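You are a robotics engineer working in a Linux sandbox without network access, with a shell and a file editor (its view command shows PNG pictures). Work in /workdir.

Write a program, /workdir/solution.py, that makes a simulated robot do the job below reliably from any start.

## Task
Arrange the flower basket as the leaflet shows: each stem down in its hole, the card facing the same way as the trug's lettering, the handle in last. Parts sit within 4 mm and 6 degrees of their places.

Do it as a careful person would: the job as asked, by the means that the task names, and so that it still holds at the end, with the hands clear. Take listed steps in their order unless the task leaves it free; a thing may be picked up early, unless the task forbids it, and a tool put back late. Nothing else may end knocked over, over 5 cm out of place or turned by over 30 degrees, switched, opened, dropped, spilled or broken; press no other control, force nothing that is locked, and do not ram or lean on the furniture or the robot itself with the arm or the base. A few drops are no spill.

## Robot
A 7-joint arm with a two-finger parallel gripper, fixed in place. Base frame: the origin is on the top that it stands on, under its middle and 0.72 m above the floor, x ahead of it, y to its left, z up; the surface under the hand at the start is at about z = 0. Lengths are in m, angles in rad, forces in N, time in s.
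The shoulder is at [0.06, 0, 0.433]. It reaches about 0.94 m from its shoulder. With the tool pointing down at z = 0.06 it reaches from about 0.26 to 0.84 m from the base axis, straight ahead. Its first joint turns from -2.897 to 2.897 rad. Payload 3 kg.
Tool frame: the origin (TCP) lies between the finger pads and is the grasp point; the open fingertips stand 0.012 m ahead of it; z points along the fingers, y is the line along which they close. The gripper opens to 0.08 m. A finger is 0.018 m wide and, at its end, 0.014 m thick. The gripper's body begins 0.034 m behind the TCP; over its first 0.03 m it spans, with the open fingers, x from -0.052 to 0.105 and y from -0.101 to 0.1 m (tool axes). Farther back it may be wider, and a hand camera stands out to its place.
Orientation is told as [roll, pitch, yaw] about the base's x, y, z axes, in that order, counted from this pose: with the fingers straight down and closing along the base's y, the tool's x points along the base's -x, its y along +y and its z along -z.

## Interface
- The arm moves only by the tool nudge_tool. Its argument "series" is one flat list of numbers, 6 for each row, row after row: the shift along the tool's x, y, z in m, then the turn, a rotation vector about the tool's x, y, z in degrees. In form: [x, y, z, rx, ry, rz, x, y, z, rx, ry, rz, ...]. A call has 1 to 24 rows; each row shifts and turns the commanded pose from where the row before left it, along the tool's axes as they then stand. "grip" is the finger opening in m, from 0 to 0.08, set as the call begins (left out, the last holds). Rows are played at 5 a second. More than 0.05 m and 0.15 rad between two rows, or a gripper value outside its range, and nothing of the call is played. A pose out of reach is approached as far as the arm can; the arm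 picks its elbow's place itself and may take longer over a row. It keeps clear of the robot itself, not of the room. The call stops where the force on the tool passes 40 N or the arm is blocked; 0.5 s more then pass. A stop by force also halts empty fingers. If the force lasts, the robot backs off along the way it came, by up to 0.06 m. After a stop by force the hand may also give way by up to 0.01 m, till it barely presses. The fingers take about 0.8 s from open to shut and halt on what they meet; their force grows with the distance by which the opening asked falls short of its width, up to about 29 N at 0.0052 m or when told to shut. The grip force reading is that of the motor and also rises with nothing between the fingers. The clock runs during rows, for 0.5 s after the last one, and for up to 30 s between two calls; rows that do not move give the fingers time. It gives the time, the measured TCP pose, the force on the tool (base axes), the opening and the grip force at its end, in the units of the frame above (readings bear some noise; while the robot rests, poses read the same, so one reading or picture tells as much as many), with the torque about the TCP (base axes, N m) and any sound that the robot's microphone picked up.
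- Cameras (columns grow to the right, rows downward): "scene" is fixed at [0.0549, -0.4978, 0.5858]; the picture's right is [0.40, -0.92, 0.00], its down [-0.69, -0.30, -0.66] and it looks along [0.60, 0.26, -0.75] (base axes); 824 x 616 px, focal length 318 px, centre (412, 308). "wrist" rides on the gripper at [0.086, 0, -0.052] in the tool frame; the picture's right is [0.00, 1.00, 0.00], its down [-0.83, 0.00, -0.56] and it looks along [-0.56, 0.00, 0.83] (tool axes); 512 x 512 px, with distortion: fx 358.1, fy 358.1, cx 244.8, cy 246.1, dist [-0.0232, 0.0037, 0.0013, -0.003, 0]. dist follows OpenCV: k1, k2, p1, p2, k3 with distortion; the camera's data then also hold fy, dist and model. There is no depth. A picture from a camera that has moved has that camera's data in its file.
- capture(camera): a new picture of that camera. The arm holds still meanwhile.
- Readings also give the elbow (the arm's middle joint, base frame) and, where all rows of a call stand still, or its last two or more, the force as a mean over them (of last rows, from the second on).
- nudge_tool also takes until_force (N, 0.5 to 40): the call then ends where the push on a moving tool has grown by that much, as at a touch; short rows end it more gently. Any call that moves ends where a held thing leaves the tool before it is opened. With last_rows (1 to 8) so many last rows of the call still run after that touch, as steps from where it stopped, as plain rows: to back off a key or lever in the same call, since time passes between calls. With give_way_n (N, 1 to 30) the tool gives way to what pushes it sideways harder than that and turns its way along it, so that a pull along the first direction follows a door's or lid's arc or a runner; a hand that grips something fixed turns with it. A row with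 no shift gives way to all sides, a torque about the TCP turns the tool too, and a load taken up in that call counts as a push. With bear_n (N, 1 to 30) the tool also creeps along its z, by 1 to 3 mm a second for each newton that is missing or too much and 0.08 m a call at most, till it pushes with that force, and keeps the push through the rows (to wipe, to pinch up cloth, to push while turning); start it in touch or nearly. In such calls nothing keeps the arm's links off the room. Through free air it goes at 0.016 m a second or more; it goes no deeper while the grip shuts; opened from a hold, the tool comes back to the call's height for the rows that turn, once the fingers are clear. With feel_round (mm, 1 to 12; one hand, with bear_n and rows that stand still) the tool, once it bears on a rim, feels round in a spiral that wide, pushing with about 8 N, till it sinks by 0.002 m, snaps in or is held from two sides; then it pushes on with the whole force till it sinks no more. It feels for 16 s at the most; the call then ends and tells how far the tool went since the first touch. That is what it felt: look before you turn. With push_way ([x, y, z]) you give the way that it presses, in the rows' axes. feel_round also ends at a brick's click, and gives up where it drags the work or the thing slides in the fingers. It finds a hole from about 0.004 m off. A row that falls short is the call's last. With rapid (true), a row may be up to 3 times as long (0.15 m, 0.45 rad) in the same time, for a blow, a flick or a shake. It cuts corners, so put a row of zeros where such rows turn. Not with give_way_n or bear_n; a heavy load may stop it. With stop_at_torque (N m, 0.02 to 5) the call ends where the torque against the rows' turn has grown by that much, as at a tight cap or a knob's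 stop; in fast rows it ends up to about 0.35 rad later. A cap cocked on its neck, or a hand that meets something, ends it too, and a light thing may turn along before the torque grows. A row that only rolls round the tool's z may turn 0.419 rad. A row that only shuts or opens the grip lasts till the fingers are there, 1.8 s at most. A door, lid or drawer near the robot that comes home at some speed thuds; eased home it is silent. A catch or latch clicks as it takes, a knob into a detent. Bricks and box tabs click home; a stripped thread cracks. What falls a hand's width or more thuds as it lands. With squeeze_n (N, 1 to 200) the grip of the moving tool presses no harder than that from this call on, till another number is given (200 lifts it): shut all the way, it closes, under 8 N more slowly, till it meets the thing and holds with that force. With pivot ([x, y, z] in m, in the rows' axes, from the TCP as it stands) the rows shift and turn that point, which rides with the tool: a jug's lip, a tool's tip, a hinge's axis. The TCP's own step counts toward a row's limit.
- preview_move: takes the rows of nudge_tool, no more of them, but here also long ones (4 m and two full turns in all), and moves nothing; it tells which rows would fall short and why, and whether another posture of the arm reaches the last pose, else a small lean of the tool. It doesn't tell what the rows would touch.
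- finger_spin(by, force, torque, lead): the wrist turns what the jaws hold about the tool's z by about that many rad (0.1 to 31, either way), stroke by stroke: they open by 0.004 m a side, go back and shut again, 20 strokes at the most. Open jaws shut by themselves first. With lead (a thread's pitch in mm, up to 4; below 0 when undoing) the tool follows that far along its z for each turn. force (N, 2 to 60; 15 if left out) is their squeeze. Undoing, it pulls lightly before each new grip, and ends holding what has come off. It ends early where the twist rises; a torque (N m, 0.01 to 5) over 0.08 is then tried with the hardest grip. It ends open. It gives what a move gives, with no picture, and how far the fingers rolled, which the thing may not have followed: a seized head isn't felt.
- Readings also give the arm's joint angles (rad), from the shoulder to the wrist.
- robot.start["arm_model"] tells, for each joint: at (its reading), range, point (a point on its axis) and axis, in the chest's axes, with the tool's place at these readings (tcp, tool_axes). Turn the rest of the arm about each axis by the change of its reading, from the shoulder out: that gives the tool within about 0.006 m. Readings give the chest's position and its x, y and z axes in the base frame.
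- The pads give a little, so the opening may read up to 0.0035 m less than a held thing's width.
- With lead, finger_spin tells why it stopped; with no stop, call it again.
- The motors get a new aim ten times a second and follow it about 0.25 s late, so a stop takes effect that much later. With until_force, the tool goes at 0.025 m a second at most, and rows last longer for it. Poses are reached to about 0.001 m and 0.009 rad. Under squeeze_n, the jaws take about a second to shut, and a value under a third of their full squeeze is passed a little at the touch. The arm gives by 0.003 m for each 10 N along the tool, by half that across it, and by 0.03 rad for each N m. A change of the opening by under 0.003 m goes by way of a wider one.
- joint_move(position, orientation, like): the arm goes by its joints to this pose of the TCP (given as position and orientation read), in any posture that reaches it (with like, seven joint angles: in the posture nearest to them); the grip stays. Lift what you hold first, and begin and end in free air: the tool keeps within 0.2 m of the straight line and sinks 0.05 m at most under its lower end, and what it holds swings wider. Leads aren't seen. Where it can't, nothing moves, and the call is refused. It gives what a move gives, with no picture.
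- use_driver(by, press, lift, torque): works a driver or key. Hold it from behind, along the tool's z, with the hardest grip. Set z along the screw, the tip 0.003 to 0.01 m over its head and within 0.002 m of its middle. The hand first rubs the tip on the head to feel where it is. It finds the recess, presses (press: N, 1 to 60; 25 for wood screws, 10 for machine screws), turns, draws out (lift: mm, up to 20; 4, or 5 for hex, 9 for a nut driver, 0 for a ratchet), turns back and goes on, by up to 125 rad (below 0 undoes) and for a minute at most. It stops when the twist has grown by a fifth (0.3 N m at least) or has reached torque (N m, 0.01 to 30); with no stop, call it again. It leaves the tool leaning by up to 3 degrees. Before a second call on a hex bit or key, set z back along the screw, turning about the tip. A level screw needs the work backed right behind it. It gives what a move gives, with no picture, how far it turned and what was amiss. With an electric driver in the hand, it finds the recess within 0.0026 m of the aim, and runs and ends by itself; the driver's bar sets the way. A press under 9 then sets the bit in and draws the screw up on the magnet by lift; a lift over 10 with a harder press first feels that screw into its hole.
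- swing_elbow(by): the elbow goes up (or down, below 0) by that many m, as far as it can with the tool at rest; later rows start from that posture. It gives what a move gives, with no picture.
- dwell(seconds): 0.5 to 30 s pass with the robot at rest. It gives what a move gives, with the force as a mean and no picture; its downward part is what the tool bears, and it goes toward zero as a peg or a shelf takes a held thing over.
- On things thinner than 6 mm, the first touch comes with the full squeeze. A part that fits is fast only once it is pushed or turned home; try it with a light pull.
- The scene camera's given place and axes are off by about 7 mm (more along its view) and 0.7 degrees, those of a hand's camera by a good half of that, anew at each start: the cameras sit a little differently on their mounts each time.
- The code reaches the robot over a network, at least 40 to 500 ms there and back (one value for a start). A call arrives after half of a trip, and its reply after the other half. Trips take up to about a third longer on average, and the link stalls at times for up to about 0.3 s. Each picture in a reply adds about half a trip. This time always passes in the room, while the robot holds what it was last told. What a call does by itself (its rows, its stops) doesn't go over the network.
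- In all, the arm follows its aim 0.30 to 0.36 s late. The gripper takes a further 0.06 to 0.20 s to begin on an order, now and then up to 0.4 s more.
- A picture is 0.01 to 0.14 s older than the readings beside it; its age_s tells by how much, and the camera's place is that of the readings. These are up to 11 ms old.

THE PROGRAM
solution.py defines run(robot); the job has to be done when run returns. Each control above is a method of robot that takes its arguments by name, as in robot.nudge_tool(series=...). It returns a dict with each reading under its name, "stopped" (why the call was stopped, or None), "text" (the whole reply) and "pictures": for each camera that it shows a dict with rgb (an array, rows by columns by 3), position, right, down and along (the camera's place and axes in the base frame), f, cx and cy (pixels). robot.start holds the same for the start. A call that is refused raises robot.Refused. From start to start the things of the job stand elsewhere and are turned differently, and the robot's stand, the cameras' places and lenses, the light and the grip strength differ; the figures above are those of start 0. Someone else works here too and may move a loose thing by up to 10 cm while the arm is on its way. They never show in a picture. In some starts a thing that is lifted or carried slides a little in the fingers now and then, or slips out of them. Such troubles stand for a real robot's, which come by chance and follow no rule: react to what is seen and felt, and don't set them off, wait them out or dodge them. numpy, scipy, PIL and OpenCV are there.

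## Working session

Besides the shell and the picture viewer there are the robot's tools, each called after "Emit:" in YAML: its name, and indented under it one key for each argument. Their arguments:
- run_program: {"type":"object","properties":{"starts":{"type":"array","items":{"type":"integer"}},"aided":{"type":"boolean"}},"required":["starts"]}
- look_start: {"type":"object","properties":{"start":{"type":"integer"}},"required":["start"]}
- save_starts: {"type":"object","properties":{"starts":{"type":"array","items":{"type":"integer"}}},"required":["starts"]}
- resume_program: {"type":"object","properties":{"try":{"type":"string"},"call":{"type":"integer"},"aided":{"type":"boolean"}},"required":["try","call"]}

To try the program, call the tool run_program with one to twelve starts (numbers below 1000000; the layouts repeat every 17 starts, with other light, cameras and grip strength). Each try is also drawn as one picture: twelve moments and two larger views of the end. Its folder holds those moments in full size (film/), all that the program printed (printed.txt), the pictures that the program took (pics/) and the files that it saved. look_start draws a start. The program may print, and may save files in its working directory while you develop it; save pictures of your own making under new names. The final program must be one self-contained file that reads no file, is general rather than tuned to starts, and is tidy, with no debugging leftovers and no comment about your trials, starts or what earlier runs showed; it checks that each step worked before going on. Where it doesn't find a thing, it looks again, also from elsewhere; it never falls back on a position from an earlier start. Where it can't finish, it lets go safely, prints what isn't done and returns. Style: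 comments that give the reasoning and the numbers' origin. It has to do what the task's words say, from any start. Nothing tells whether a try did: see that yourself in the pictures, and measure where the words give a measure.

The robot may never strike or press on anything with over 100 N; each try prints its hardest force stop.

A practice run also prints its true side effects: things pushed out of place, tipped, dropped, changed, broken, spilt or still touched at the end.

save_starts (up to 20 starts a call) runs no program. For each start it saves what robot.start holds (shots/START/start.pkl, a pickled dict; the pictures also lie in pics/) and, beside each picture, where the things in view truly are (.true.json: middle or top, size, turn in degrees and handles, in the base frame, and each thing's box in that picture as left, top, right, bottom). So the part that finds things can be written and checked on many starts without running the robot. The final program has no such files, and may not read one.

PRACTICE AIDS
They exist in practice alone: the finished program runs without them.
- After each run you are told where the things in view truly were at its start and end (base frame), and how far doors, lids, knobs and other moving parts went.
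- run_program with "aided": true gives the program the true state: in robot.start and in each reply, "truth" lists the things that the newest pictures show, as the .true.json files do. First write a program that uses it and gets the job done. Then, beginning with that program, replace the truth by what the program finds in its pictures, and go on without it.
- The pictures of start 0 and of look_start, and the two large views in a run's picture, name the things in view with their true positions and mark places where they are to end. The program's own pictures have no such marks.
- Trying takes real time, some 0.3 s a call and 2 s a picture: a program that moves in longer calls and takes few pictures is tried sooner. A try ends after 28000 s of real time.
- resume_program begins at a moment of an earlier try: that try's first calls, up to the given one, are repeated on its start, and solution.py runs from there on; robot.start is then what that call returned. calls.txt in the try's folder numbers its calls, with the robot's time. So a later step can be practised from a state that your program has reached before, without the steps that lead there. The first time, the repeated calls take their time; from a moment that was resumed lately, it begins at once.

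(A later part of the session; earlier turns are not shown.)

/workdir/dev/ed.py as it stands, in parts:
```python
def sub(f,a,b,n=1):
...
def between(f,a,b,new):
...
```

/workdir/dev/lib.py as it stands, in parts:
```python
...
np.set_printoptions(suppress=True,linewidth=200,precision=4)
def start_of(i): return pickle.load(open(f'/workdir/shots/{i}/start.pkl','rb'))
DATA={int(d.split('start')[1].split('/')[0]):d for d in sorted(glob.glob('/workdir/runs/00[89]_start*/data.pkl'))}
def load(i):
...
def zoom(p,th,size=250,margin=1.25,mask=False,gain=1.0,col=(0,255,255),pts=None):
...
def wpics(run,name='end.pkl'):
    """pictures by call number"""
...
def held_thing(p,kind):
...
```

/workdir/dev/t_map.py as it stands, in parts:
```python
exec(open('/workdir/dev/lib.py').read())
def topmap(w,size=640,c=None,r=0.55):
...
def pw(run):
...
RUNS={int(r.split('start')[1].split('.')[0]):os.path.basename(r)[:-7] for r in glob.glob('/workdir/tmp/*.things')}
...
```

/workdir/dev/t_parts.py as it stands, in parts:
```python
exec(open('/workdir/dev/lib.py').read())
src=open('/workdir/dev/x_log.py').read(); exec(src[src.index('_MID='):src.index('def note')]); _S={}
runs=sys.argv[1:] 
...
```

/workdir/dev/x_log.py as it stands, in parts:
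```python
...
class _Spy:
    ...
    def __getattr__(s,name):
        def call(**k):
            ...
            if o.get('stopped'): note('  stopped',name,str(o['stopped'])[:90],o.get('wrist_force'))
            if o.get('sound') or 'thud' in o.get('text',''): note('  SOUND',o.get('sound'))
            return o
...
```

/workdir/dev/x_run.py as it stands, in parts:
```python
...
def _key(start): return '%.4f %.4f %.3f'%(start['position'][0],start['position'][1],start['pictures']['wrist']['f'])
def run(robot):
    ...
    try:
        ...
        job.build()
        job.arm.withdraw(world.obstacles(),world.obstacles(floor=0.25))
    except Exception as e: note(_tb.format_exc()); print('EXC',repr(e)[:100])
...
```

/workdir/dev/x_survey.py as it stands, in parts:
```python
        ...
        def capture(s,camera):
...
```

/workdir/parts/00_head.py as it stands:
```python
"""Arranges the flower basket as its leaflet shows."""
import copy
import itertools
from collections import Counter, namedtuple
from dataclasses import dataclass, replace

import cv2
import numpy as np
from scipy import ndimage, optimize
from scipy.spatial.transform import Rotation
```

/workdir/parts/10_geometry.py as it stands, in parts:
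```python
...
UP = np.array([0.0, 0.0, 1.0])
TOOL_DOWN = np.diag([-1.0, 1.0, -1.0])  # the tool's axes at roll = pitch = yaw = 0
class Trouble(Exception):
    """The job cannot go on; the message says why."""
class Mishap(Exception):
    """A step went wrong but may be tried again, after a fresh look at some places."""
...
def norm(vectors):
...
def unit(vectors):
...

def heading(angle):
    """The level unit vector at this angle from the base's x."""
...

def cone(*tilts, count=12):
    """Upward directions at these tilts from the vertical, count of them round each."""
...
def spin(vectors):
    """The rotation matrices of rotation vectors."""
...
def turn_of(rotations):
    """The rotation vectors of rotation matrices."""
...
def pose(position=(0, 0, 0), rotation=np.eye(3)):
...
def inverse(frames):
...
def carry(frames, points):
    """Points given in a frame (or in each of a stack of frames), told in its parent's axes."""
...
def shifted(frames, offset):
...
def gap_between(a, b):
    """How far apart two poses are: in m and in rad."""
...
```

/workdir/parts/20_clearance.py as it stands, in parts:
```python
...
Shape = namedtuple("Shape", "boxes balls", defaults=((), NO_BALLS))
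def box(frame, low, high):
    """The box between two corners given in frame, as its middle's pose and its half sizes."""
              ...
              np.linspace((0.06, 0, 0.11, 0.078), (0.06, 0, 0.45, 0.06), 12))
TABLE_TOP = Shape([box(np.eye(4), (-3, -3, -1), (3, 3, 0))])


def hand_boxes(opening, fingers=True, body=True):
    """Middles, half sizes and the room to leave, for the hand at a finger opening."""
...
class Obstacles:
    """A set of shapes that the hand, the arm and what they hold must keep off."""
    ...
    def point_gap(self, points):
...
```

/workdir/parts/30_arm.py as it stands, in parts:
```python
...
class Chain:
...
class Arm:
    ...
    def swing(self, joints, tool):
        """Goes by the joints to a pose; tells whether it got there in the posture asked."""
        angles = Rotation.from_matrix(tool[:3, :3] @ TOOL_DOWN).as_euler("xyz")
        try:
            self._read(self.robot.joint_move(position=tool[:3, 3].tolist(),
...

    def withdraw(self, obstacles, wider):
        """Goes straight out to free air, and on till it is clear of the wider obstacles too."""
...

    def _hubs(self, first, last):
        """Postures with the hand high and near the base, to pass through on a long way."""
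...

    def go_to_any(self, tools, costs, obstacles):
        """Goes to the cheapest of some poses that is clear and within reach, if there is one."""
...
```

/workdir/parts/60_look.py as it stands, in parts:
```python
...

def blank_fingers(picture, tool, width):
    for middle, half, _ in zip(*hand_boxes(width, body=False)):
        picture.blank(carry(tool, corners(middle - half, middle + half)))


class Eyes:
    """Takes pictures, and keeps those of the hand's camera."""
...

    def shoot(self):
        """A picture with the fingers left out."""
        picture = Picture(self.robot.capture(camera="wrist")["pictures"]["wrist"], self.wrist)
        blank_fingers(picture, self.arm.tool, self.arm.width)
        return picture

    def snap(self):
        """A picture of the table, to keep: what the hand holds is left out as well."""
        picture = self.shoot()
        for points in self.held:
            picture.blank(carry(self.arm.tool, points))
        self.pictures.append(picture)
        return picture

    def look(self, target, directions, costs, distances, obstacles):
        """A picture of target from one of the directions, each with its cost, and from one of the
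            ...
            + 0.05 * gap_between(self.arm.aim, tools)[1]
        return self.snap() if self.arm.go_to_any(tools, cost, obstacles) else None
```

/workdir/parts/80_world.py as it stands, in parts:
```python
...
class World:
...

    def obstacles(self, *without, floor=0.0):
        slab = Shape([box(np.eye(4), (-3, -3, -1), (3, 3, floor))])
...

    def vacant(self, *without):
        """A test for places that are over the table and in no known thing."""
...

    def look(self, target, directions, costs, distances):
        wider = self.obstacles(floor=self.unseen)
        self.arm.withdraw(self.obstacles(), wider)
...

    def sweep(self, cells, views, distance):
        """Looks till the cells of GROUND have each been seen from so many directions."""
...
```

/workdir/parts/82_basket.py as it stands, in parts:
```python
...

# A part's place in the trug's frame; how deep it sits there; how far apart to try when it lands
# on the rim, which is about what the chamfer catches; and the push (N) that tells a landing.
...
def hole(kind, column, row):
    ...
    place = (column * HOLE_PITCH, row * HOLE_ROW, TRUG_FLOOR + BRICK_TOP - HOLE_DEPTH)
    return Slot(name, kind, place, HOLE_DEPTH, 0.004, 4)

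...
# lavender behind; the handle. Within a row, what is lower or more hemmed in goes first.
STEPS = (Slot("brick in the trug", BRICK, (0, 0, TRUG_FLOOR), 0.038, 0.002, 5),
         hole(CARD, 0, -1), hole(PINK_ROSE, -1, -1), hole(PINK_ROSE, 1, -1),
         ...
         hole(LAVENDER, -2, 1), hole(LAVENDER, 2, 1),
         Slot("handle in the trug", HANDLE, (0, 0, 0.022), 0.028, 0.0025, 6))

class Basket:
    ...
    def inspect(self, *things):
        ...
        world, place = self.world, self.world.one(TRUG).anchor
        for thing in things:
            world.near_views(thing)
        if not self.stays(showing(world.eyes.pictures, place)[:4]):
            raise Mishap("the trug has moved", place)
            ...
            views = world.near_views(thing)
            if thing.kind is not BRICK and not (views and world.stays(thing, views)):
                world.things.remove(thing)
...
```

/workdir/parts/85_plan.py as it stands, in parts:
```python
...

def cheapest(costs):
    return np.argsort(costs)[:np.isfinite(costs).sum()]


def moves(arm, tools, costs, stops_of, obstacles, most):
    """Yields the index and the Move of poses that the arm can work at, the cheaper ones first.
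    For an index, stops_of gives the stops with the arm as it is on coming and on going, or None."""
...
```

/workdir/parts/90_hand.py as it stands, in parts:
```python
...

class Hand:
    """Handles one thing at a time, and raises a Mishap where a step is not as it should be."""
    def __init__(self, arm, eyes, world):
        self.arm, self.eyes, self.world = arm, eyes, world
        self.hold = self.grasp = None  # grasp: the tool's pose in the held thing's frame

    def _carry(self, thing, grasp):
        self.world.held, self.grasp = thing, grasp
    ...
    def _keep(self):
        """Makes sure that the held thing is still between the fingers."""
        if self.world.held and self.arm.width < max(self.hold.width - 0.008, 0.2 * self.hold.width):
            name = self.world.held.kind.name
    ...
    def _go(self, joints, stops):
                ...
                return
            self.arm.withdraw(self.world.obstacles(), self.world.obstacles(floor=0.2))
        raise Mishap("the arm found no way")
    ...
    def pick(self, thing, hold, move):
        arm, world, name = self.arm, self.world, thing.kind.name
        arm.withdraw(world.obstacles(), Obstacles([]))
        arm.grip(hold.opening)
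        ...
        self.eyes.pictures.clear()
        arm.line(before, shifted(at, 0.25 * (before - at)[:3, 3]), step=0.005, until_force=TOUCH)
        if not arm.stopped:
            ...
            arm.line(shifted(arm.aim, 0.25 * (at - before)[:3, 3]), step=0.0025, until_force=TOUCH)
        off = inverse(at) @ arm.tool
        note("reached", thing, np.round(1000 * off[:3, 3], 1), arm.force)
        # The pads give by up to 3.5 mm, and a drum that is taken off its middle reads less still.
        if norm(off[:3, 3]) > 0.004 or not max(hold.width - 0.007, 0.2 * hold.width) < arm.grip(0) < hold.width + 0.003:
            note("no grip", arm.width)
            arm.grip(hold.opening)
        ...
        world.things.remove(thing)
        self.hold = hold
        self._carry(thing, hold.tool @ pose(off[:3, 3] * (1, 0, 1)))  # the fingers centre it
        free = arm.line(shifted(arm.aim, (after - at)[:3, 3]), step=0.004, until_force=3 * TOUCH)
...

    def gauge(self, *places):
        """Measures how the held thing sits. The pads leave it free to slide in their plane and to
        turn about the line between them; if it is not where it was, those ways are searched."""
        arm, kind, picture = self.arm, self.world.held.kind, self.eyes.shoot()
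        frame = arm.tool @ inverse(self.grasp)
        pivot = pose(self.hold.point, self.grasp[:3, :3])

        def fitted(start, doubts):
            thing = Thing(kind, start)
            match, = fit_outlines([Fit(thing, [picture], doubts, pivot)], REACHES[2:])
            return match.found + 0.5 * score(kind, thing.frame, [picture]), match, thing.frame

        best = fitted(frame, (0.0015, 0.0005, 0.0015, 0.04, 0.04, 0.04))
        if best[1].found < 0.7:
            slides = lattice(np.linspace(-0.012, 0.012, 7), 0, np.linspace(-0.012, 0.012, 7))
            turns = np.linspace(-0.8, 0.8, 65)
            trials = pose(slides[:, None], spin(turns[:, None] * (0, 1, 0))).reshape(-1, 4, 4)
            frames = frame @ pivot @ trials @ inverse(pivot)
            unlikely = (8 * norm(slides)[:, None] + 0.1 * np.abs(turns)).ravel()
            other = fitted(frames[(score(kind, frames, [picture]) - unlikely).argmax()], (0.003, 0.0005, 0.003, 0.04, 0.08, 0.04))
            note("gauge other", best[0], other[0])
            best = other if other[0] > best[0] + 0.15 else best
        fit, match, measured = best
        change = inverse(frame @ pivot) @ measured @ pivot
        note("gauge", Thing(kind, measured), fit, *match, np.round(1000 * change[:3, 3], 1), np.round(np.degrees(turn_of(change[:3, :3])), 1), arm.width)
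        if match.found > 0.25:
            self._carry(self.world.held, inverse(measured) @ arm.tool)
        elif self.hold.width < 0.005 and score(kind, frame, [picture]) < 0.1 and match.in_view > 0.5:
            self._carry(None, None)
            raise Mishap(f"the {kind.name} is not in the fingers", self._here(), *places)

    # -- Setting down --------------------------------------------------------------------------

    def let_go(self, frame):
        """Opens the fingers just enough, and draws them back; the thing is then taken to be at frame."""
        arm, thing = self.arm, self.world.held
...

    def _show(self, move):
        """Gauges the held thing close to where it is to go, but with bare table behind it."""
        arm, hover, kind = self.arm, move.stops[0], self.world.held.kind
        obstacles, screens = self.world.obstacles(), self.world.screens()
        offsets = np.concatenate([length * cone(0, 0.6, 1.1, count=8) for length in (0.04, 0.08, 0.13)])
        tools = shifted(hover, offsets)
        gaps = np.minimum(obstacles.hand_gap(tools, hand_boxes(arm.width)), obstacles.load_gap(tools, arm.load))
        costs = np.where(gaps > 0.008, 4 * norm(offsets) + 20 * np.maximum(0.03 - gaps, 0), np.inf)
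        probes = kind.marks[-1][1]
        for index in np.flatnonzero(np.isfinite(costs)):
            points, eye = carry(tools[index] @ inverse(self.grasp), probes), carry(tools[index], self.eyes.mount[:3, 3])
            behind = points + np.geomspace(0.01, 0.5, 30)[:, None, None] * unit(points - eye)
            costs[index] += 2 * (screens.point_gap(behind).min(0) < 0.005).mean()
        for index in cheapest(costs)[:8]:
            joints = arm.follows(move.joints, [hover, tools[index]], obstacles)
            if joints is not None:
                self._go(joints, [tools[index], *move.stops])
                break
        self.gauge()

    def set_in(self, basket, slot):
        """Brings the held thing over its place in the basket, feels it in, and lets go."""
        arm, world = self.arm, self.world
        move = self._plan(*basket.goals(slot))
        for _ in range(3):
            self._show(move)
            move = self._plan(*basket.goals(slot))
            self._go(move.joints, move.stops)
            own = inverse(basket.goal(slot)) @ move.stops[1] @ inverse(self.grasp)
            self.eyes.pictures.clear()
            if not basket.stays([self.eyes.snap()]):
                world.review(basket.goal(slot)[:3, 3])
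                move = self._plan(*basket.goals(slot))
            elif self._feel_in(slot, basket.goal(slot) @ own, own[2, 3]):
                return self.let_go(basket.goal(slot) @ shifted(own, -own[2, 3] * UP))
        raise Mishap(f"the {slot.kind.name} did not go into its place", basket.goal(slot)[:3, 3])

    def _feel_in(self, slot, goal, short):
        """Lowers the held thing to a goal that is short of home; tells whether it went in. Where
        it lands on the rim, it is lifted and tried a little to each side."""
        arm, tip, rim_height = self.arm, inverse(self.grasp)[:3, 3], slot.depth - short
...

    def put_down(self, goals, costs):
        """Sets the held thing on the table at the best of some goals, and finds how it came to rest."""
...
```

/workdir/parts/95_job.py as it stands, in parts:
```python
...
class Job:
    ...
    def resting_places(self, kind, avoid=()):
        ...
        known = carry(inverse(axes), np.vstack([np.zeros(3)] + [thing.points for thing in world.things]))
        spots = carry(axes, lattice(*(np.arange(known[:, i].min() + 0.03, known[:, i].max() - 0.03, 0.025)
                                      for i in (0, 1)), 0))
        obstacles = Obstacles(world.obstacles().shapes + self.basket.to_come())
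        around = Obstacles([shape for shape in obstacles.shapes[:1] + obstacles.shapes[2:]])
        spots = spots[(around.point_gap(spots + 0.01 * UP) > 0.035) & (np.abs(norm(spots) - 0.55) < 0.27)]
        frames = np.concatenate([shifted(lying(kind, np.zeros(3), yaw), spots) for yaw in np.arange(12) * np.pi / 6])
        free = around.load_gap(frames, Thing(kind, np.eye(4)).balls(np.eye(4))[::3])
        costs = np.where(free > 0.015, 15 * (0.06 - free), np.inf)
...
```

View /workdir/tmp/a.png

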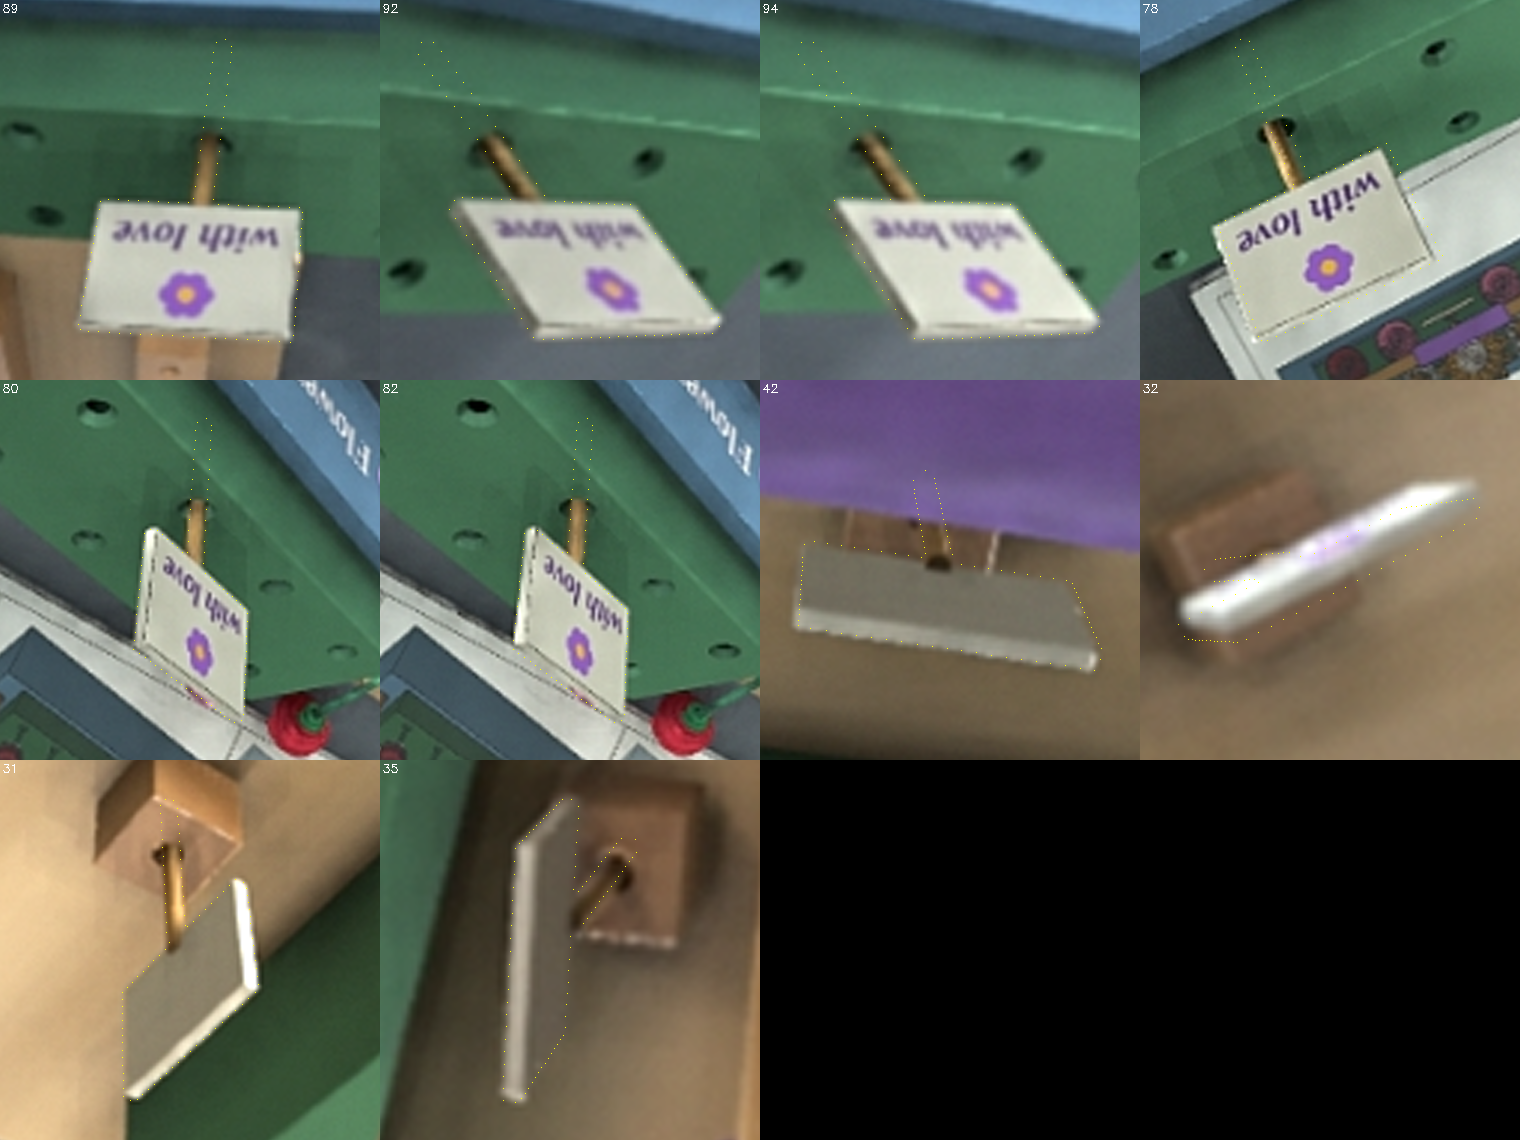

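```bash
cd /workdir; cat > /tmp/v.py <<'EOF'
exec(open('/workdir/dev/lib.py').read())
ims=[]
for run,calls,off in (('012_start0',(46,49,51),-7.5),('012_start4',(47,51,53),3.2)):
    P,W=wpics(run); ref=held_thing(P[calls[2]],CARD); g_ref=inverse(P[calls[2]].tool)@ref.frame
    g0=inverse(P[calls[0]].tool)@held_thing(P[calls[0]],CARD).frame
    print(run,'nominal tip in ref frame',1000*(inverse(g_ref)@g0)[:3,3])
    for c in calls:
        p=P[c]; p.clear[:]=255
        fingers=Obstacles([Shape([(p.tool@pose(m),h) for m,h,_ in zip(*hand_boxes(p.width+0.001,body=False))])])
        for name,kind in (('full',CARD),('face',replace(CARD,parts=[Part('card',corners((-0.02,-0.0026,0.0455),(0.02,-0.0024,0.074)),0.002),CARD.parts[1]]))):
            th=Thing(kind,p.tool@g0); pivot=pose((0,-0.0013,0.066),inverse(g0)[:3,:3])
            m,=fit_outlines([Fit(th,[p],(0.0015,0.0005,0.0015,0.04,0.04,0.04),pivot,fingers)],REACHES[3:])
            d=inverse(g_ref)@inverse(p.tool)@th.frame
            print(c,name,np.round(m,2),np.round(1000*d[:3,3],1),np.round(np.degrees(turn_of(d[:3,:3])),1))
            if c==calls[1]: ims.append(zoom(p,th,500,gain=1.3))
cv2.imwrite('/workdir/tmp/a.png',np.vstack([np.hstack(ims[i:i+2]) for i in (0,2)]))
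EOF
python3 /tmp/v.py
```

```text
012_start0 nominal tip in ref frame [-0.1805 -8.0234  2.4301]
46 full [0.56 1.  ] [ 0.8 -6.3  1.7] [-5.3 -0.3 -0.2]
46 face [0.72 1.  ] [ 0.7 -4.2  1.1] [-3.3 -0.2 -0.3]
49 full [0.63 1.  ] [-0.2 -6.7  0.5] [-4.9  0.3  0.1]
49 face [0.84 1.  ] [-0.2 -4.5  1.3] [-3.4  0.3  0.2]
51 full [0.64 1.  ] [ 0.3 -6.1  0.3] [-4.3  0.1 -0.4]
51 face [0.86 1.  ] [ 0.3 -4.5  1.3] [-3.3  0.1 -0.1]
012_start4 nominal tip in ref frame [ 0.524  -1.5693 -0.6918]
47 full [0.58 1.  ] [-0.4  0.5 -0.2] [0.  0.2 0.3]
47 face [0.67 1.  ] [-0.4  2.3 -0.5] [1.6 0.1 0.3]
51 full [0.59 1.  ] [-0.1  0.1 -0.1] [-0.1  0.2 -0. ]
51 face [0.6 1. ] [-0.1  0.9 -0.3] [ 0.5  0.2 -0.1]
53 full [0.48 1.  ] [-0.4 -0.9 -1.5] [-0.5  0.3 -0.2]
53 face [0.53 1.  ] [-0.4  0.2 -1. ] [ 0.   0.3 -0.2]
```

View /workdir/tmp/a.png

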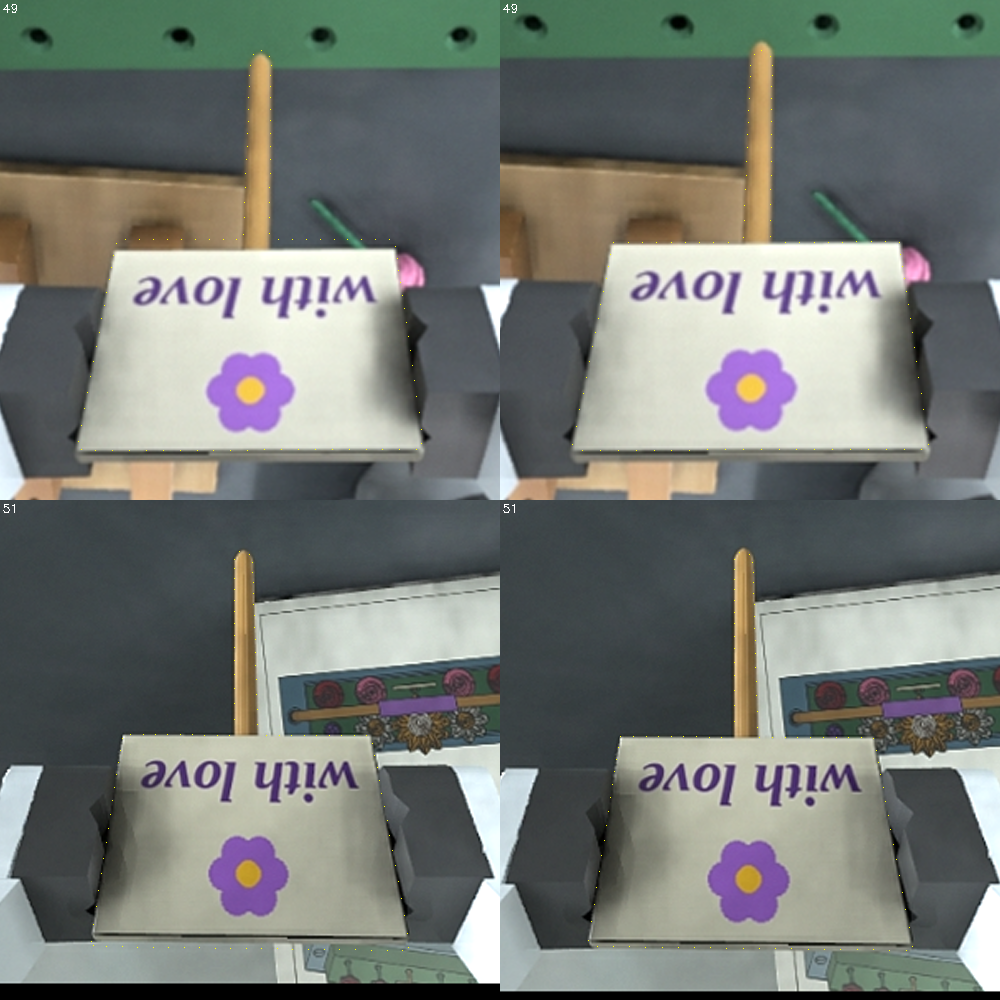

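```bash
cd /workdir; python3 - <<'EOF'
exec(open('/workdir/dev/ed.py').read())
between('30_arm.py','    def withdraw(self','    def _hubs(self','''    def lowest(self, tool):
        """The height of the lowest point of the hand and its load at a pose."""
        middles, halves, _ = hand_boxes(max(self.opening, self.width))
        return tool[2, 3] + min((middles @ tool[2, :3] - halves @ np.abs(tool[2, :3])).min(),
                                (self.load[:, :3] @ tool[2, :3] - self.load[:, 3]).min(initial=0))

    def withdraw(self, obstacles, height=0.0):
        """Goes straight out to free air, and on up, if it can, till the hand is well over a height."""
        _, joints, end = next(self.exits(self.joints, self.aim, obstacles), (0, self.joints, self.aim))
        stops, lack = [end], height + 0.04 - self.lowest(end)
        for rise in np.array([1, 0.6, 0.3] if lack > 0.005 and height else []) * lack:
            after = self._straight_way(joints, end, shifted(end, rise * UP), obstacles, 0.012)
            if after is not None and self.chain.strain(after) < self.chain.strain(joints) + 0.4 \\
                    and self._gaps(shifted(end, rise * UP)[None], after[None], obstacles)[0] > 0.027:
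                stops.append(shifted(end, rise * UP))
                break
        if gap_between(self.aim, stops[-1])[0] > 0.001:
            self.line(*stops, step=0.025)

''')
between('30_arm.py','    def go_to_any(self',None,'''    def go_to_any(self, tools, costs, obstacles, height):
        """Goes to the cheapest of some poses that is clear, within reach and over a height, if
        there is one. It keeps over that height on the way too, unless it cannot rise to it."""
        wider = Obstacles(obstacles.shapes + [slab(height)])
        self.withdraw(obstacles, height)
        on_the_way = wider if self.lowest(self.aim) > height + 0.03 else obstacles
        gap = np.minimum(wider.hand_gap(tools, hand_boxes(max(self.opening, self.width))),
                         wider.load_gap(tools, self.load))
        costs = np.where(gap > 0.015, costs + 10 * np.maximum(0.03 - gap, 0), np.inf)
        order = cheapest(costs)
        for first in range(0, min(len(order), 400), 80):
            batch = order[first:first + 80]
            joints, strain = self.reachable(tools[batch], wider)
            for best in cheapest(costs[batch] + strain)[:3]:
                legs = self.route(joints[best], tools[batch[best]], on_the_way)
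                if legs is not None and self.travel(legs):
                    return True
        return False
''')
between('85_plan.py','def cheapest(costs)','def moves(arm','')
sub('10_geometry.py','def heading(angle)','''def cheapest(costs):
    """The indices of the finite costs, lowest first."""
    return np.argsort(costs)[:np.isfinite(costs).sum()]


def heading(angle)''')
sub('20_clearance.py','''TABLE_TOP = Shape([box(np.eye(4), (-3, -3, -1), (3, 3, 0))])
''','''

def slab(height):
    """All that is under a height."""
    return Shape([box(np.eye(4), (-3, -3, -1), (3, 3, height))])
''')
between('80_world.py','    def obstacles(self','    def vacant(self','''    def obstacles(self, *without):
        return Obstacles([slab(0), self.walls] + self.screens(*without).shapes)

''')
between('80_world.py','        wider = self.obstacles(floor','    def sweep(self','''        return self.eyes.look(target, directions, costs, distances, self.obstacles(), self.unseen)

''')
sub('60_look.py','distances, obstacles):','distances, obstacles, height):')
sub('60_look.py','go_to_any(tools, cost, obstacles)','go_to_any(tools, cost, obstacles, height)')
between('60_look.py','def blank_fingers','class Eyes','')
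between('60_look.py','    def shoot(self)','    def look(self','''    def shoot(self):
        return Picture(self.robot.capture(camera="wrist")["pictures"]["wrist"], self.wrist)

    def keep(self, picture):
        """Keeps the picture just taken as one of the table: the fingers and what they hold are left out."""
        fingers = [corners(middle - half, middle + half) for middle, half, _ in zip(*hand_boxes(self.arm.width, body=False))]
        for points in fingers + self.held:
            picture.blank(carry(self.arm.tool, points))
        self.pictures.append(picture)
        return picture

    def snap(self):
        return self.keep(self.shoot())

''')
sub('/workdir/dev/lib.py','def start_of(i)','''def blank_fingers(picture, tool, width):
    for middle, half, _ in zip(*hand_boxes(width, body=False)): picture.blank(carry(tool, corners(middle - half, middle + half)))
def start_of(i)''')
sub('95_job.py','''        around = Obstacles([shape for shape in obstacles.shapes[:1] + obstacles.shapes[2:]])
''','''        around = Obstacles(obstacles.shapes[1:])  # all but the table
''')
between('82_basket.py','        for thing in things:\n            world.near_views(thing)\n','            if thing.kind is not BRICK and','''        all_views = [world.near_views(thing) for thing in things]
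        if not self.stays(showing(world.eyes.pictures, place)[:4]):
            raise Mishap("the trug has moved", place)
        for thing, views in zip(things, all_views):
''')
between('82_basket.py',"# A part's place in","STEMS =",'''# A part's place in the trug's frame; how deep it sits there; how far off the middle it still
# goes in, and how far off it still lands on the chamfer; and the push (N) that tells a landing.
Slot = namedtuple("Slot", "name kind place depth play chamfer push")
''')
sub('82_basket.py','HOLE_DEPTH, 0.004, 4)','HOLE_DEPTH, 0.0012, 0.0042, 5)')
sub('82_basket.py','0.038, 0.002, 5)','0.038, 0.0016, 0.0028, 5)')
sub('82_basket.py','0.028, 0.0025, 6)','0.028, 0.0012, 0.004, 6)')

f='90_hand.py'
sub(f,'''class Hand:''','''class Feeler:
    """Works out where a hole is from the heights at which a tip lands round it: on the chamfer it
    lands the deeper the nearer it is. Offsets are along and across the way in which a held thing
    can slide between the pads; the camera measures that way to 2.5 mm, the other to 1 mm."""

    STEP = 0.0004

    def __init__(self, slot):
        self.slot = slot
        self.x, self.y, self.z = np.meshgrid(*(np.arange(-count, count + 1) * self.STEP for count in (25, 12, 15)),
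                                             indexing="ij")
        self.odds = (1 + ((self.x / 0.0025) ** 2 + (self.y / 0.001) ** 2 + (self.z / 0.002) ** 2) / 4) ** -3

    def best(self):
        """The offset at which the tip is most likely to go in."""
        odds = ndimage.gaussian_filter(self.odds.sum(2), 0.6 * self.slot.play / self.STEP, mode="constant")
        at = np.unravel_index(odds.argmax(), odds.shape)
        return np.array([self.x[at][0], self.y[at][0]])

    def landed(self, offset, depth):
        off = np.hypot(self.x - offset[0], self.y - offset[1])
        misfit = (np.maximum(self.slot.chamfer - off, 0) + self.z - depth) / 0.0005
        self.odds *= (0.03 + ramp(off, self.slot.play, 0.001)) * (1 + misfit ** 2 / 4) ** -2.5


class Hand:''')
sub(f,'''        self.hold = self.grasp = None  # grasp: the tool's pose in the held thing's frame
''','''        self.hold = self.grasp = None  # grasp: the tool's pose in the held thing's frame
        self.gripped = 0.0             # the width that the fingers read when they took it
''')
sub(f,'self.arm.width < max(self.hold.width - 0.008, 0.2 * self.hold.width)','self.arm.width < 0.3 * self.gripped')
sub(f,'self.arm.withdraw(self.world.obstacles(), self.world.obstacles(floor=0.2))','self.arm.withdraw(self.world.obstacles(), 0.2)')
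sub(f,'arm.withdraw(world.obstacles(), Obstacles([]))','arm.withdraw(world.obstacles())',0)
between(f,'        arm.line(before, shifted(at, 0.25','        off = inverse(at)','''        if arm.line(before, shifted(at, 0.2 * (before - at)[:3, 3]), step=0.005, rest=0, until_force=TOUCH):
            arm.line(at, step=0.0025, until_force=TOUCH)
''')
between(f,'        # The pads give by up to 3.5 mm, and a drum','            note("no grip"','''        # The pads give by up to 3.5 mm, and a chenille head squeezes to under half its width.
        if norm(off[:3, 3]) > 0.004 or not 0.2 * hold.width < arm.grip(0) < hold.width + 0.003:
''')
sub(f,'        self.hold = hold\n','        self.hold, self.gripped = hold, arm.width\n')
between(f,'    def gauge(self','    # -- Setting down','''    def gauge(self, *places):
        """Measures how the held thing sits. The pads leave it free to slide in their plane and to
        turn about the line between them; if it is not where it was, those ways are searched."""
        arm, kind, picture = self.arm, self.world.held.kind, self.eyes.shoot()
        frame = arm.tool @ inverse(self.grasp)
        pivot = pose(self.hold.point, self.grasp[:3, :3])
        middles, halves, _ = hand_boxes(arm.width, body=False)
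        fingers = Obstacles([Shape(list(zip(arm.tool @ pose(middles), halves)))])

        def fitted(start, doubts):
            thing = Thing(kind, start)
            match, = fit_outlines([Fit(thing, [picture], doubts, pivot, fingers)], REACHES[2:])
            return match.found + 0.5 * score(kind, thing.frame, [picture]), match, thing.frame

        best = fitted(frame, (0.001, 0.0005, 0.001, 0.03, 0.03, 0.03))
        if best[1].found < 0.5:
            slides = lattice(np.linspace(-0.012, 0.012, 7), 0, np.linspace(-0.012, 0.012, 7))
            turns = np.linspace(-0.8, 0.8, 65)
            trials = pose(slides[:, None], spin(turns[:, None] * (0, 1, 0))).reshape(-1, 4, 4)
            frames = frame @ pivot @ trials @ inverse(pivot)
            unlikely = (8 * norm(slides)[:, None] + 0.1 * np.abs(turns)).ravel()
            other = fitted(frames[(score(kind, frames, [picture]) - unlikely).argmax()], (0.003, 0.0005, 0.003, 0.04, 0.08, 0.04))
            note("gauge other", best[0], other[0])
            best = other if other[0] > best[0] + 0.3 else best
        fit, match, measured = best
        change = inverse(frame @ pivot) @ measured @ pivot
        note("gauge", Thing(kind, frame), Thing(kind, measured), fit, *match, np.round(1000 * change[:3, 3], 1), np.round(np.degrees(turn_of(change[:3, :3])), 1), arm.width)
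        if match.found > 0.25:
            self._carry(self.world.held, inverse(measured) @ arm.tool)
        elif self.hold.width < 0.005 and score(kind, frame, [picture]) < 0.1 and match.in_view > 0.5:
            self._carry(None, None)
            raise Mishap(f"the {kind.name} is not in the fingers", self._here(), *places)
        self.eyes.keep(picture)

''')
between(f,'    def _show(self','    def put_down(self','''    def _show(self, move):
        """Gauges the held thing close to where it is to go, with bare table behind it and the
        trug in view beside it."""
        arm, hover, kind = self.arm, move.stops[0], self.world.held.kind
        obstacles, screens = self.world.obstacles(), self.world.screens()
        offsets = np.concatenate([length * cone(0, 0.6, 1.1, count=8) for length in (0.04, 0.08, 0.13)])
        tools = shifted(hover, offsets)
        gaps = np.minimum(obstacles.hand_gap(tools, hand_boxes(arm.width)), obstacles.load_gap(tools, arm.load))
        costs = np.where(gaps > 0.008, 4 * norm(offsets) + 20 * np.maximum(0.03 - gaps, 0), np.inf)
        view, trug = self.eyes.pictures[-1], carry(self.world.one(TRUG).frame, TRUG.marks[0][1])
        for index in np.flatnonzero(np.isfinite(costs)):
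            camera = tools[index] @ self.eyes.mount
            points = carry(tools[index] @ inverse(self.grasp), kind.marks[-1][1])
            behind = points + np.geomspace(0.01, 0.5, 30)[:, None, None] * unit(points - camera[:3, 3])
            costs[index] += 2 * (screens.point_gap(behind).min(0) < 0.005).mean() \\
                - 2 * view.shows(view.pixels(carry(view.given @ inverse(camera), trug))).mean() * (kind is BRICK)
        for index in cheapest(costs)[:8]:
            joints = arm.follows(move.joints, [hover, tools[index]], obstacles)
            if joints is not None:
                self._go(joints, [tools[index], *move.stops])
                break
        self.eyes.pictures.clear()
        self.gauge()

    def set_in(self, basket, slot):
        """Brings the held thing over its place in the basket, feels it in, and lets go."""
        for _ in range(3):
            self._show(self._plan(*basket.goals(slot)))
            move = self._plan(*basket.goals(slot))
            self._go(move.joints, move.stops)
            own = inverse(basket.goal(slot)) @ move.stops[1] @ inverse(self.grasp)
            self.eyes.snap()
            if not basket.stays(self.eyes.pictures):
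                self.world.review(basket.goal(slot)[:3, 3])
            elif self._feel_in(slot, basket.goal(slot) @ own, own[2, 3]):
                return self.let_go(basket.goal(slot) @ shifted(own, -own[2, 3] * UP))
        raise Mishap(f"the {slot.kind.name} did not go into its place", basket.goal(slot)[:3, 3])

    def _feel_in(self, slot, goal, short):
        """Lowers the held thing to a goal that is short of home; tells whether it went in. Where
        it lands on the rim, it is lifted and tried where the hole is then likeliest."""
        arm, feeler, tip = self.arm, Feeler(slot), inverse(self.grasp)[:3, 3]
        along, mouth = unit(np.cross(arm.tool[:3, 1], UP)), goal[:3, 3] + (slot.depth - short) * UP
        axes = np.array([along, np.cross(UP, along), -UP])
        clear = 0.005
        for _ in range(8):
            above = shifted(goal @ self.grasp, feeler.best() @ axes[:2] + (slot.depth - short + clear) * UP)
            if arm.line(above, step=0.005, until_force=slot.push):
                arm.trim(above, tip)
                note("above", Thing(slot.kind, arm.tool @ inverse(self.grasp)))
                if arm.line(shifted(arm.aim, -(clear + 0.006) * UP), step=0.001, rest=0, until_force=slot.push):
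                    arm.line(shifted(arm.aim, -(slot.depth - short - 0.006) * UP), step=0.002, until_force=slot.push)
            self._keep()
            *offset, depth = axes @ (carry(arm.tool, tip) - mouth)
            note("felt", Thing(slot.kind, arm.tool @ inverse(self.grasp)), np.round(1000 * np.array(offset), 1), "depth", 1000 * depth, "of", slot.depth - short, arm.force)
            # The chamfers end 4 mm down, and the height in the fingers is good to about 3 mm.
            if depth > (0.009 if slot.kind in STEMS else slot.depth - 0.008):
                return True
            feeler.landed(offset, depth)
            clear = max(0.003, 0.003 - depth)
            arm.shift((clear + depth) * UP, step=0.005, rest=0)
        arm.shift(0.02 * UP, step=0.01)
        return False

''')
sub('/workdir/dev/x_log.py',"note('  SOUND',o.get('sound'))","note('  SOUND',[l for l in o.get('text','').split('\\n') if 'thud' in l or 'sound' in l])")
sub('/workdir/dev/x_run.py','job.arm.withdraw(world.obstacles(),world.obstacles(floor=0.25))','job.arm.withdraw(world.obstacles(),0.25)')
EOF
cat > dev/x_exp.py <<'EOF'

# experiment: a different short list of steps for each start, and a cap on the time
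_run0=run
def run(robot):
    global STEPS
    k=_pickle.loads(_CACHE)[_key(robot.start)]['k']; S=STEPS
    lists=[(2,6,11),(4,8,9),(6,2,1),(8,4,11),(2,9,6),(9,1,4),(1,7,5),(7,3,11),(3,8,10),(5,11,7),(10,6,3),(11,5,8)]
    STEPS=(S[0],)+tuple(S[i] for i in lists[k%12])
    Job.save_hemmed_in=lambda s:None
    adv=Job.advance
    def advance(s,slot):
        if _S['t']>400: raise Trouble('time')
        return adv(s,slot)
    Job.advance=advance
    _run0(robot)
EOF
dev/mk.sh dev/x_log.py dev/x_cache.py dev/x_run.py dev/x_exp.py; sed -n '/def _play/,/def shift/p' parts/30_arm.py; python3 -c "import pyflakes" 
```

```text
2562 solution.py
    def _play(self, way, rest=1, **options):
        """Plays close poses as rows, then rests; tells whether the tool got there unhindered."""
        way = np.concatenate([way, np.repeat(way[-1:], rest, 0)])
        for first in range(0, len(way), 24):
            part = way[first:first + 24]
            steps = inverse(np.concatenate([self.aim[None], part[:-1]])) @ part
            rows = np.column_stack([steps[:, :3, 3], np.degrees(turn_of(steps[:, :3, :3]))])
            self._read(self.robot.nudge_tool(series=rows.round(6).ravel().tolist(), **options))
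            self.aim = part[-1]
            if self.stopped:
                break
        length, angle = gap_between(self.aim, self.tool)
        if self.stopped or length > 0.006 or angle > 0.04:
            self.aim = self.tool
            return False
        return True

    def line(self, *stops, step=0.035, **options):
        """Goes straight from stop to stop at step m a row (a row lasts 0.2 s)."""
        corners = [self.aim, *stops]
        turn = min(0.13, 4 * step)
        return self._play(np.concatenate([straight(a, b, step, turn)
                                          for a, b in zip(corners, corners[1:])]), **options)

    def shift(self, offset, **options):Traceback (most recent call last):
  File "<string>", line 1, in <module>
    import pyflakes
ModuleNotFoundError: No module named 'pyflakes'
```

```bash
cd /workdir; cat > dev/t_dry.py <<'EOF'
# kinematic dry run: no pictures, no contacts
exec(open('/workdir/dev/t_map.py').read())
import traceback
exec(open('/workdir/dev/x_run.py').read().split('def _key')[0])
class Fake:
    class Refused(Exception): pass
    def __init__(s,k):
        s.start=start_of(k); s.chain=Chain(s.start); s.q=np.array(s.start['joint angles']); s.w=0.08; s.t=0; s.calls=0; s.pics=0
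        a=Arm(s); s.T=a.tool; s.q=s.chain.solve(s.q[None],s.T[None],10)[0][0]; d=s.start['pictures']['wrist']; s.d=d
        s.mount=inverse(s.T)@pose(d['position'],np.column_stack([d['right'],d['down'],d['along']])); s.expect=0.01
    def out(s,stopped=None):
        s.calls+=1
        return {'position':s.T[:3,3],'orientation':Rotation.from_matrix(s.T[:3,:3]@TOOL_DOWN).as_euler('xyz'),'joint angles':s.q,'grip_width':s.w,'wrist_force':[0,0,0],'stopped':stopped}
    def nudge_tool(s,series,grip=None,**k):
        R=np.reshape(series,(-1,6)); assert 1<=len(R)<=24 and norm(R[:,:3]).max()<=0.05 and np.radians(norm(R[:,3:])).max()<=0.15
        if grip is not None: s.w=grip if grip>0 else s.expect
        s.t+=0.8
        for r in R:
            T=s.T@pose(r[:3],spin(np.radians(r[3:]))); q,ok=s.chain.solve(s.q[None],T[None],8); s.t+=max(0.2,norm(r[:3])/0.025*('until_force' in k))
            if not ok[0]: print('   SHORT',T[:3,3]); return s.out('short')
            s.T,s.q=T,q[0]
        return s.out()
    def joint_move(s,position,orientation,like):
        s.T=pose(position,Rotation.from_euler('xyz',orientation).as_matrix()@TOOL_DOWN); s.t+=1.5+np.abs(s.q-like).max()*1.3; s.q=np.array(like); return s.out()
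    def capture(s,camera):
        F=s.T@s.mount; s.pics+=1; s.t+=0.3
        return {'pictures':{'wrist':dict(s.d,position=F[:3,3],right=F[:3,0],down=F[:3,1],along=F[:3,2])}}
V='-v' in sys.argv
def note(*w):
    if V or w[0] in('LAY ANEW','PLAN','MISHAP'): print('  [%.0f|%.0f]'%(R.t,time.process_time()-T0),*[('<%s %s>'%(x.kind.name,x.anchor.round(3)) if isinstance(x,Thing) else '%.3g'%x if isinstance(x,float) else x) for x in w],flush=True)
World.stays=lambda s,t,p:True
World.confirm=lambda s,t:bool(s.near_views(t))
Hand.gauge=lambda s,*p:s.eyes.snap()
_pick=Hand.pick
def pick(s,thing,hold,move): R.expect=hold.width*0.8; return _pick(s,thing,hold,move)
Hand.pick=pick
if __name__=='__main__' and 't_dry' in sys.argv[0]:
  for k in [a for a in sys.argv[1:] if a[0]!='-']:
    w=pw(RUNS[int(k)]); R=Fake(int(k)); T0=time.process_time(); job=Job(R); job.world.things=w.things; job.world.walls=w.walls; job.world.unseen=0.08
    print('LAYOUT',k)
    try: job.build()
    except Exception: traceback.print_exc()
    print('END',k,'undone',len(job.basket.undone()),'t %.0f cpu %.0f calls %d pics %d'%(R.t,time.process_time()-T0,R.calls,R.pics),flush=True)
EOF
export OMP_NUM_THREADS=1; (timeout 560 python3 dev/t_dry.py 0 > tmp/d0.txt 2>&1 &) ; timeout 560 python3 dev/t_dry.py 4 2>&1 | tail -40; sleep 5; cat tmp/d0.txt
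```

```text
LAYOUT 4
  [0|21] PLAN brick in the trug 0.313 <brick [ 0.703 -0.426  0.058]> 0/w54/z54/o80
  [46|29] PLAN card in hole 3 of the front row 0.085 <card [ 0.74  -0.358  0.068]> 9/w40/z66/o58
  [92|33] PLAN pink rose in hole 2 of the front row inf None None
  [92|33] LAY ANEW <pink rose [0.201 0.011 0.016]> 90/w30/z63/o41 2.55
  [136|47] PLAN pink rose in hole 2 of the front row 0.474 <pink rose [ 0.45  -0.404  0.017]> 35/w30/z63/o46
  [182|53] PLAN pink rose in hole 4 of the front row inf None None
  [182|53] LAY ANEW <pink rose [0.523 0.102 0.015]> rim/w18/z63/o34R 0.742
  [223|66] PLAN pink rose in hole 4 of the front row 0.392 <pink rose [ 0.432 -0.386  0.017]> 45/w30/z63/o46
  [266|77] PLAN red rose in hole 1 of the front row 1.95 <red rose [ 0.284 -0.079  0.015]> -90/w30/z63/o46
/workdir/parts/30_arm.py:320: UserWarning: Gimbal lock detected. Setting third angle to zero since it is not possible to uniquely determine all angles.
  return all(self.line(tool) if joints is None else self.swing(joints, tool)
/workdir/parts/30_arm.py:179: UserWarning: Gimbal lock detected. Setting third angle to zero since it is not possible to uniquely determine all angles.
  self._read(self.robot.joint_move(position=tool[:3, 3].tolist(),
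/workdir/parts/30_arm.py:139: UserWarning: Gimbal lock detected. Setting third angle to zero since it is not possible to uniquely determine all angles.
  self._read(self.robot.nudge_tool(series=rows.round(6).ravel().tolist(), **options))
  [324|88] PLAN red rose in hole 5 of the front row inf None None
  [324|88] LAY ANEW <red rose [0.481 0.148 0.015]> 75/w4/z34/o21 2.05
  [363|101] PLAN red rose in hole 5 of the front row 0.615 <red rose [ 0.432 -0.28   0.017]> 35/w30/z63/o46
  [406|112] PLAN daisy in hole 2 of the back row 1.06 <daisy [0.37  0.299 0.02 ]> 55/w40/z102/o56
  [462|119] PLAN daisy in hole 4 of the back row inf None None
  [462|120] LAY ANEW <daisy [0.291 0.112 0.029]> rim/w13/z102/o29R 1.2
  [504|136] PLAN daisy in hole 4 of the back row 0.197 <daisy [ 0.431 -0.386  0.021]> 35/w40/z102/o56
  [546|146] PLAN sunflower in hole 3 of the back row 1.03 <sunflower [ 0.432 -0.154  0.027]> 65/w54/z136/o70
  [591|181] PLAN lavender in hole 1 of the back row 0.159 <lavender [0.407 0.132 0.124]> 0/w14/z118/o30
  [633|202] PLAN lavender in hole 5 of the back row 0.128 <lavender [0.336 0.204 0.124]> 20/w14/z118/o30
  [692|229] PLAN handle in the trug 0.204 <handle [ 0.762 -0.316  0.203]> 20/w14/z195/o40
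END 4 undone 0 t 752 cpu 252 calls 323 pics 103
LAYOUT 0
  [0|11] PLAN brick in the trug 0.291 <brick [ 0.205 -0.728  0.058]> 0/w54/z54/o80
  [46|20] PLAN card in hole 3 of the front row 0.123 <card [ 0.278 -0.704  0.068]> 9/w40/z66/o58
  [89|27] PLAN pink rose in hole 2 of the front row 0.959 <pink rose [ 0.133 -0.241  0.016]> 75/w30/z63/o46
  [135|33] PLAN pink rose in hole 4 of the front row inf None None
  [135|34] LAY ANEW <pink rose [ 0.415 -0.49   0.015]> rim/w18/z63/o34R 0.732
  [177|46] PLAN pink rose in hole 4 of the front row 0.478 <pink rose [ 0.032 -0.558  0.017]> 55/w30/z63/o46
  [222|58] PLAN red rose in hole 1 of the front row 0.518 <red rose [ 0.47  -0.064  0.016]> 55/w30/z63/o46
  [281|67] PLAN red rose in hole 5 of the front row 2.3 <red rose [ 0.359 -0.022  0.023]> -65/w30/z63/o46
  [281|69] LAY ANEW <red rose [ 0.359 -0.022  0.023]> 90/w30/z63/o46 0.968
  [332|85] PLAN red rose in hole 5 of the front row 0.489 <red rose [ 0.032 -0.607  0.017]> 45/w30/z63/o46
  [378|92] PLAN daisy in hole 2 of the back row inf None None
  [378|93] LAY ANEW <daisy [ 0.395 -0.31   0.021]> rim/w13/z102/o29R 1.06
  [421|107] PLAN daisy in hole 2 of the back row 0.231 <daisy [ 0.031 -0.531  0.021]> 35/w40/z102/o56
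  [463|112] PLAN daisy in hole 4 of the back row inf None None
  [463|114] LAY ANEW <daisy [ 0.214 -0.165  0.028]> rim/w13/z102/o29R 1.33
  [504|131] PLAN daisy in hole 4 of the back row 0.304 <daisy [ 0.033 -0.759  0.021]> 35/w40/z102/o56
  [552|143] PLAN sunflower in hole 3 of the back row 1.36 <sunflower [0.341 0.046 0.027]> -75/w54/z136/o70
  [614|184] PLAN lavender in hole 1 of the back row 0.141 <lavender [ 0.381 -0.194  0.124]> 20/w14/z118/o30
  [656|208] PLAN lavender in hole 5 of the back row 0.222 <lavender [ 0.381 -0.094  0.124]> -20/w14/z118/o30
  [718|237] PLAN handle in the trug 0.203 <handle [ 0.324 -0.689  0.203]> 20/w14/z195/o40
```

```bash
cd /workdir; python3 - <<'EOF'
exec(open('/workdir/dev/ed.py').read())
sub('30_arm.py','''        angles = Rotation.from_matrix(tool[:3, :3] @ TOOL_DOWN).as_euler("xyz")
''','''        with warnings.catch_warnings(action="ignore"):  # at a pitch of 90 degrees any roll will do
            angles = Rotation.from_matrix(tool[:3, :3] @ TOOL_DOWN).as_euler("xyz")
''')
sub('00_head.py','import itertools\n','import itertools\nimport warnings\n')
between('95_job.py','        spots = carry(axes','        free = around.load_gap','''        low, high = known.min(0)[:2] + 0.02, known.max(0)[:2] - 0.02
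        spots = carry(axes, lattice(*(np.arange(a, b, 0.025) for a, b in zip(low, high)), 0))
        obstacles = Obstacles(world.obstacles().shapes + self.basket.to_come())
        around = Obstacles(obstacles.shapes[1:])  # all but the table
        spots = spots[(around.point_gap(spots + 0.01 * UP) > 0.035) & (np.abs(norm(spots) - 0.55) < 0.27)]
        frames = np.concatenate([shifted(lying(kind, np.zeros(3), yaw), spots) for yaw in np.arange(12) * np.pi / 6])
        tips = carry(inverse(axes), frames[:, :3, 3])[:, :2]
        frames = frames[((tips > low) & (tips < high)).all(1)]
''')
EOF
dev/mk.sh dev/x_log.py dev/x_cache.py dev/x_run.py dev/x_exp.py; export OMP_NUM_THREADS=1; timeout 100 python3 dev/t_dry.py 4 2>&1 | head -8
```

```text
2566 solution.py
LAYOUT 4
  [0|20] PLAN brick in the trug 0.313 <brick [ 0.703 -0.426  0.058]> 0/w54/z54/o80
  [46|26] PLAN card in hole 3 of the front row 0.085 <card [ 0.74  -0.358  0.068]> 9/w40/z66/o58
  [92|30] PLAN pink rose in hole 2 of the front row inf None None
  [92|31] LAY ANEW <pink rose [0.201 0.011 0.016]> 90/w30/z63/o41 2.55
  [134|43] PLAN pink rose in hole 2 of the front row 0.483 <pink rose [ 0.436 -0.368  0.017]> 35/w30/z63/o46
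  [181|47] PLAN pink rose in hole 4 of the front row inf None None
  [181|48] LAY ANEW <pink rose [0.523 0.102 0.015]> rim/w18/z63/o34R 0.742
```

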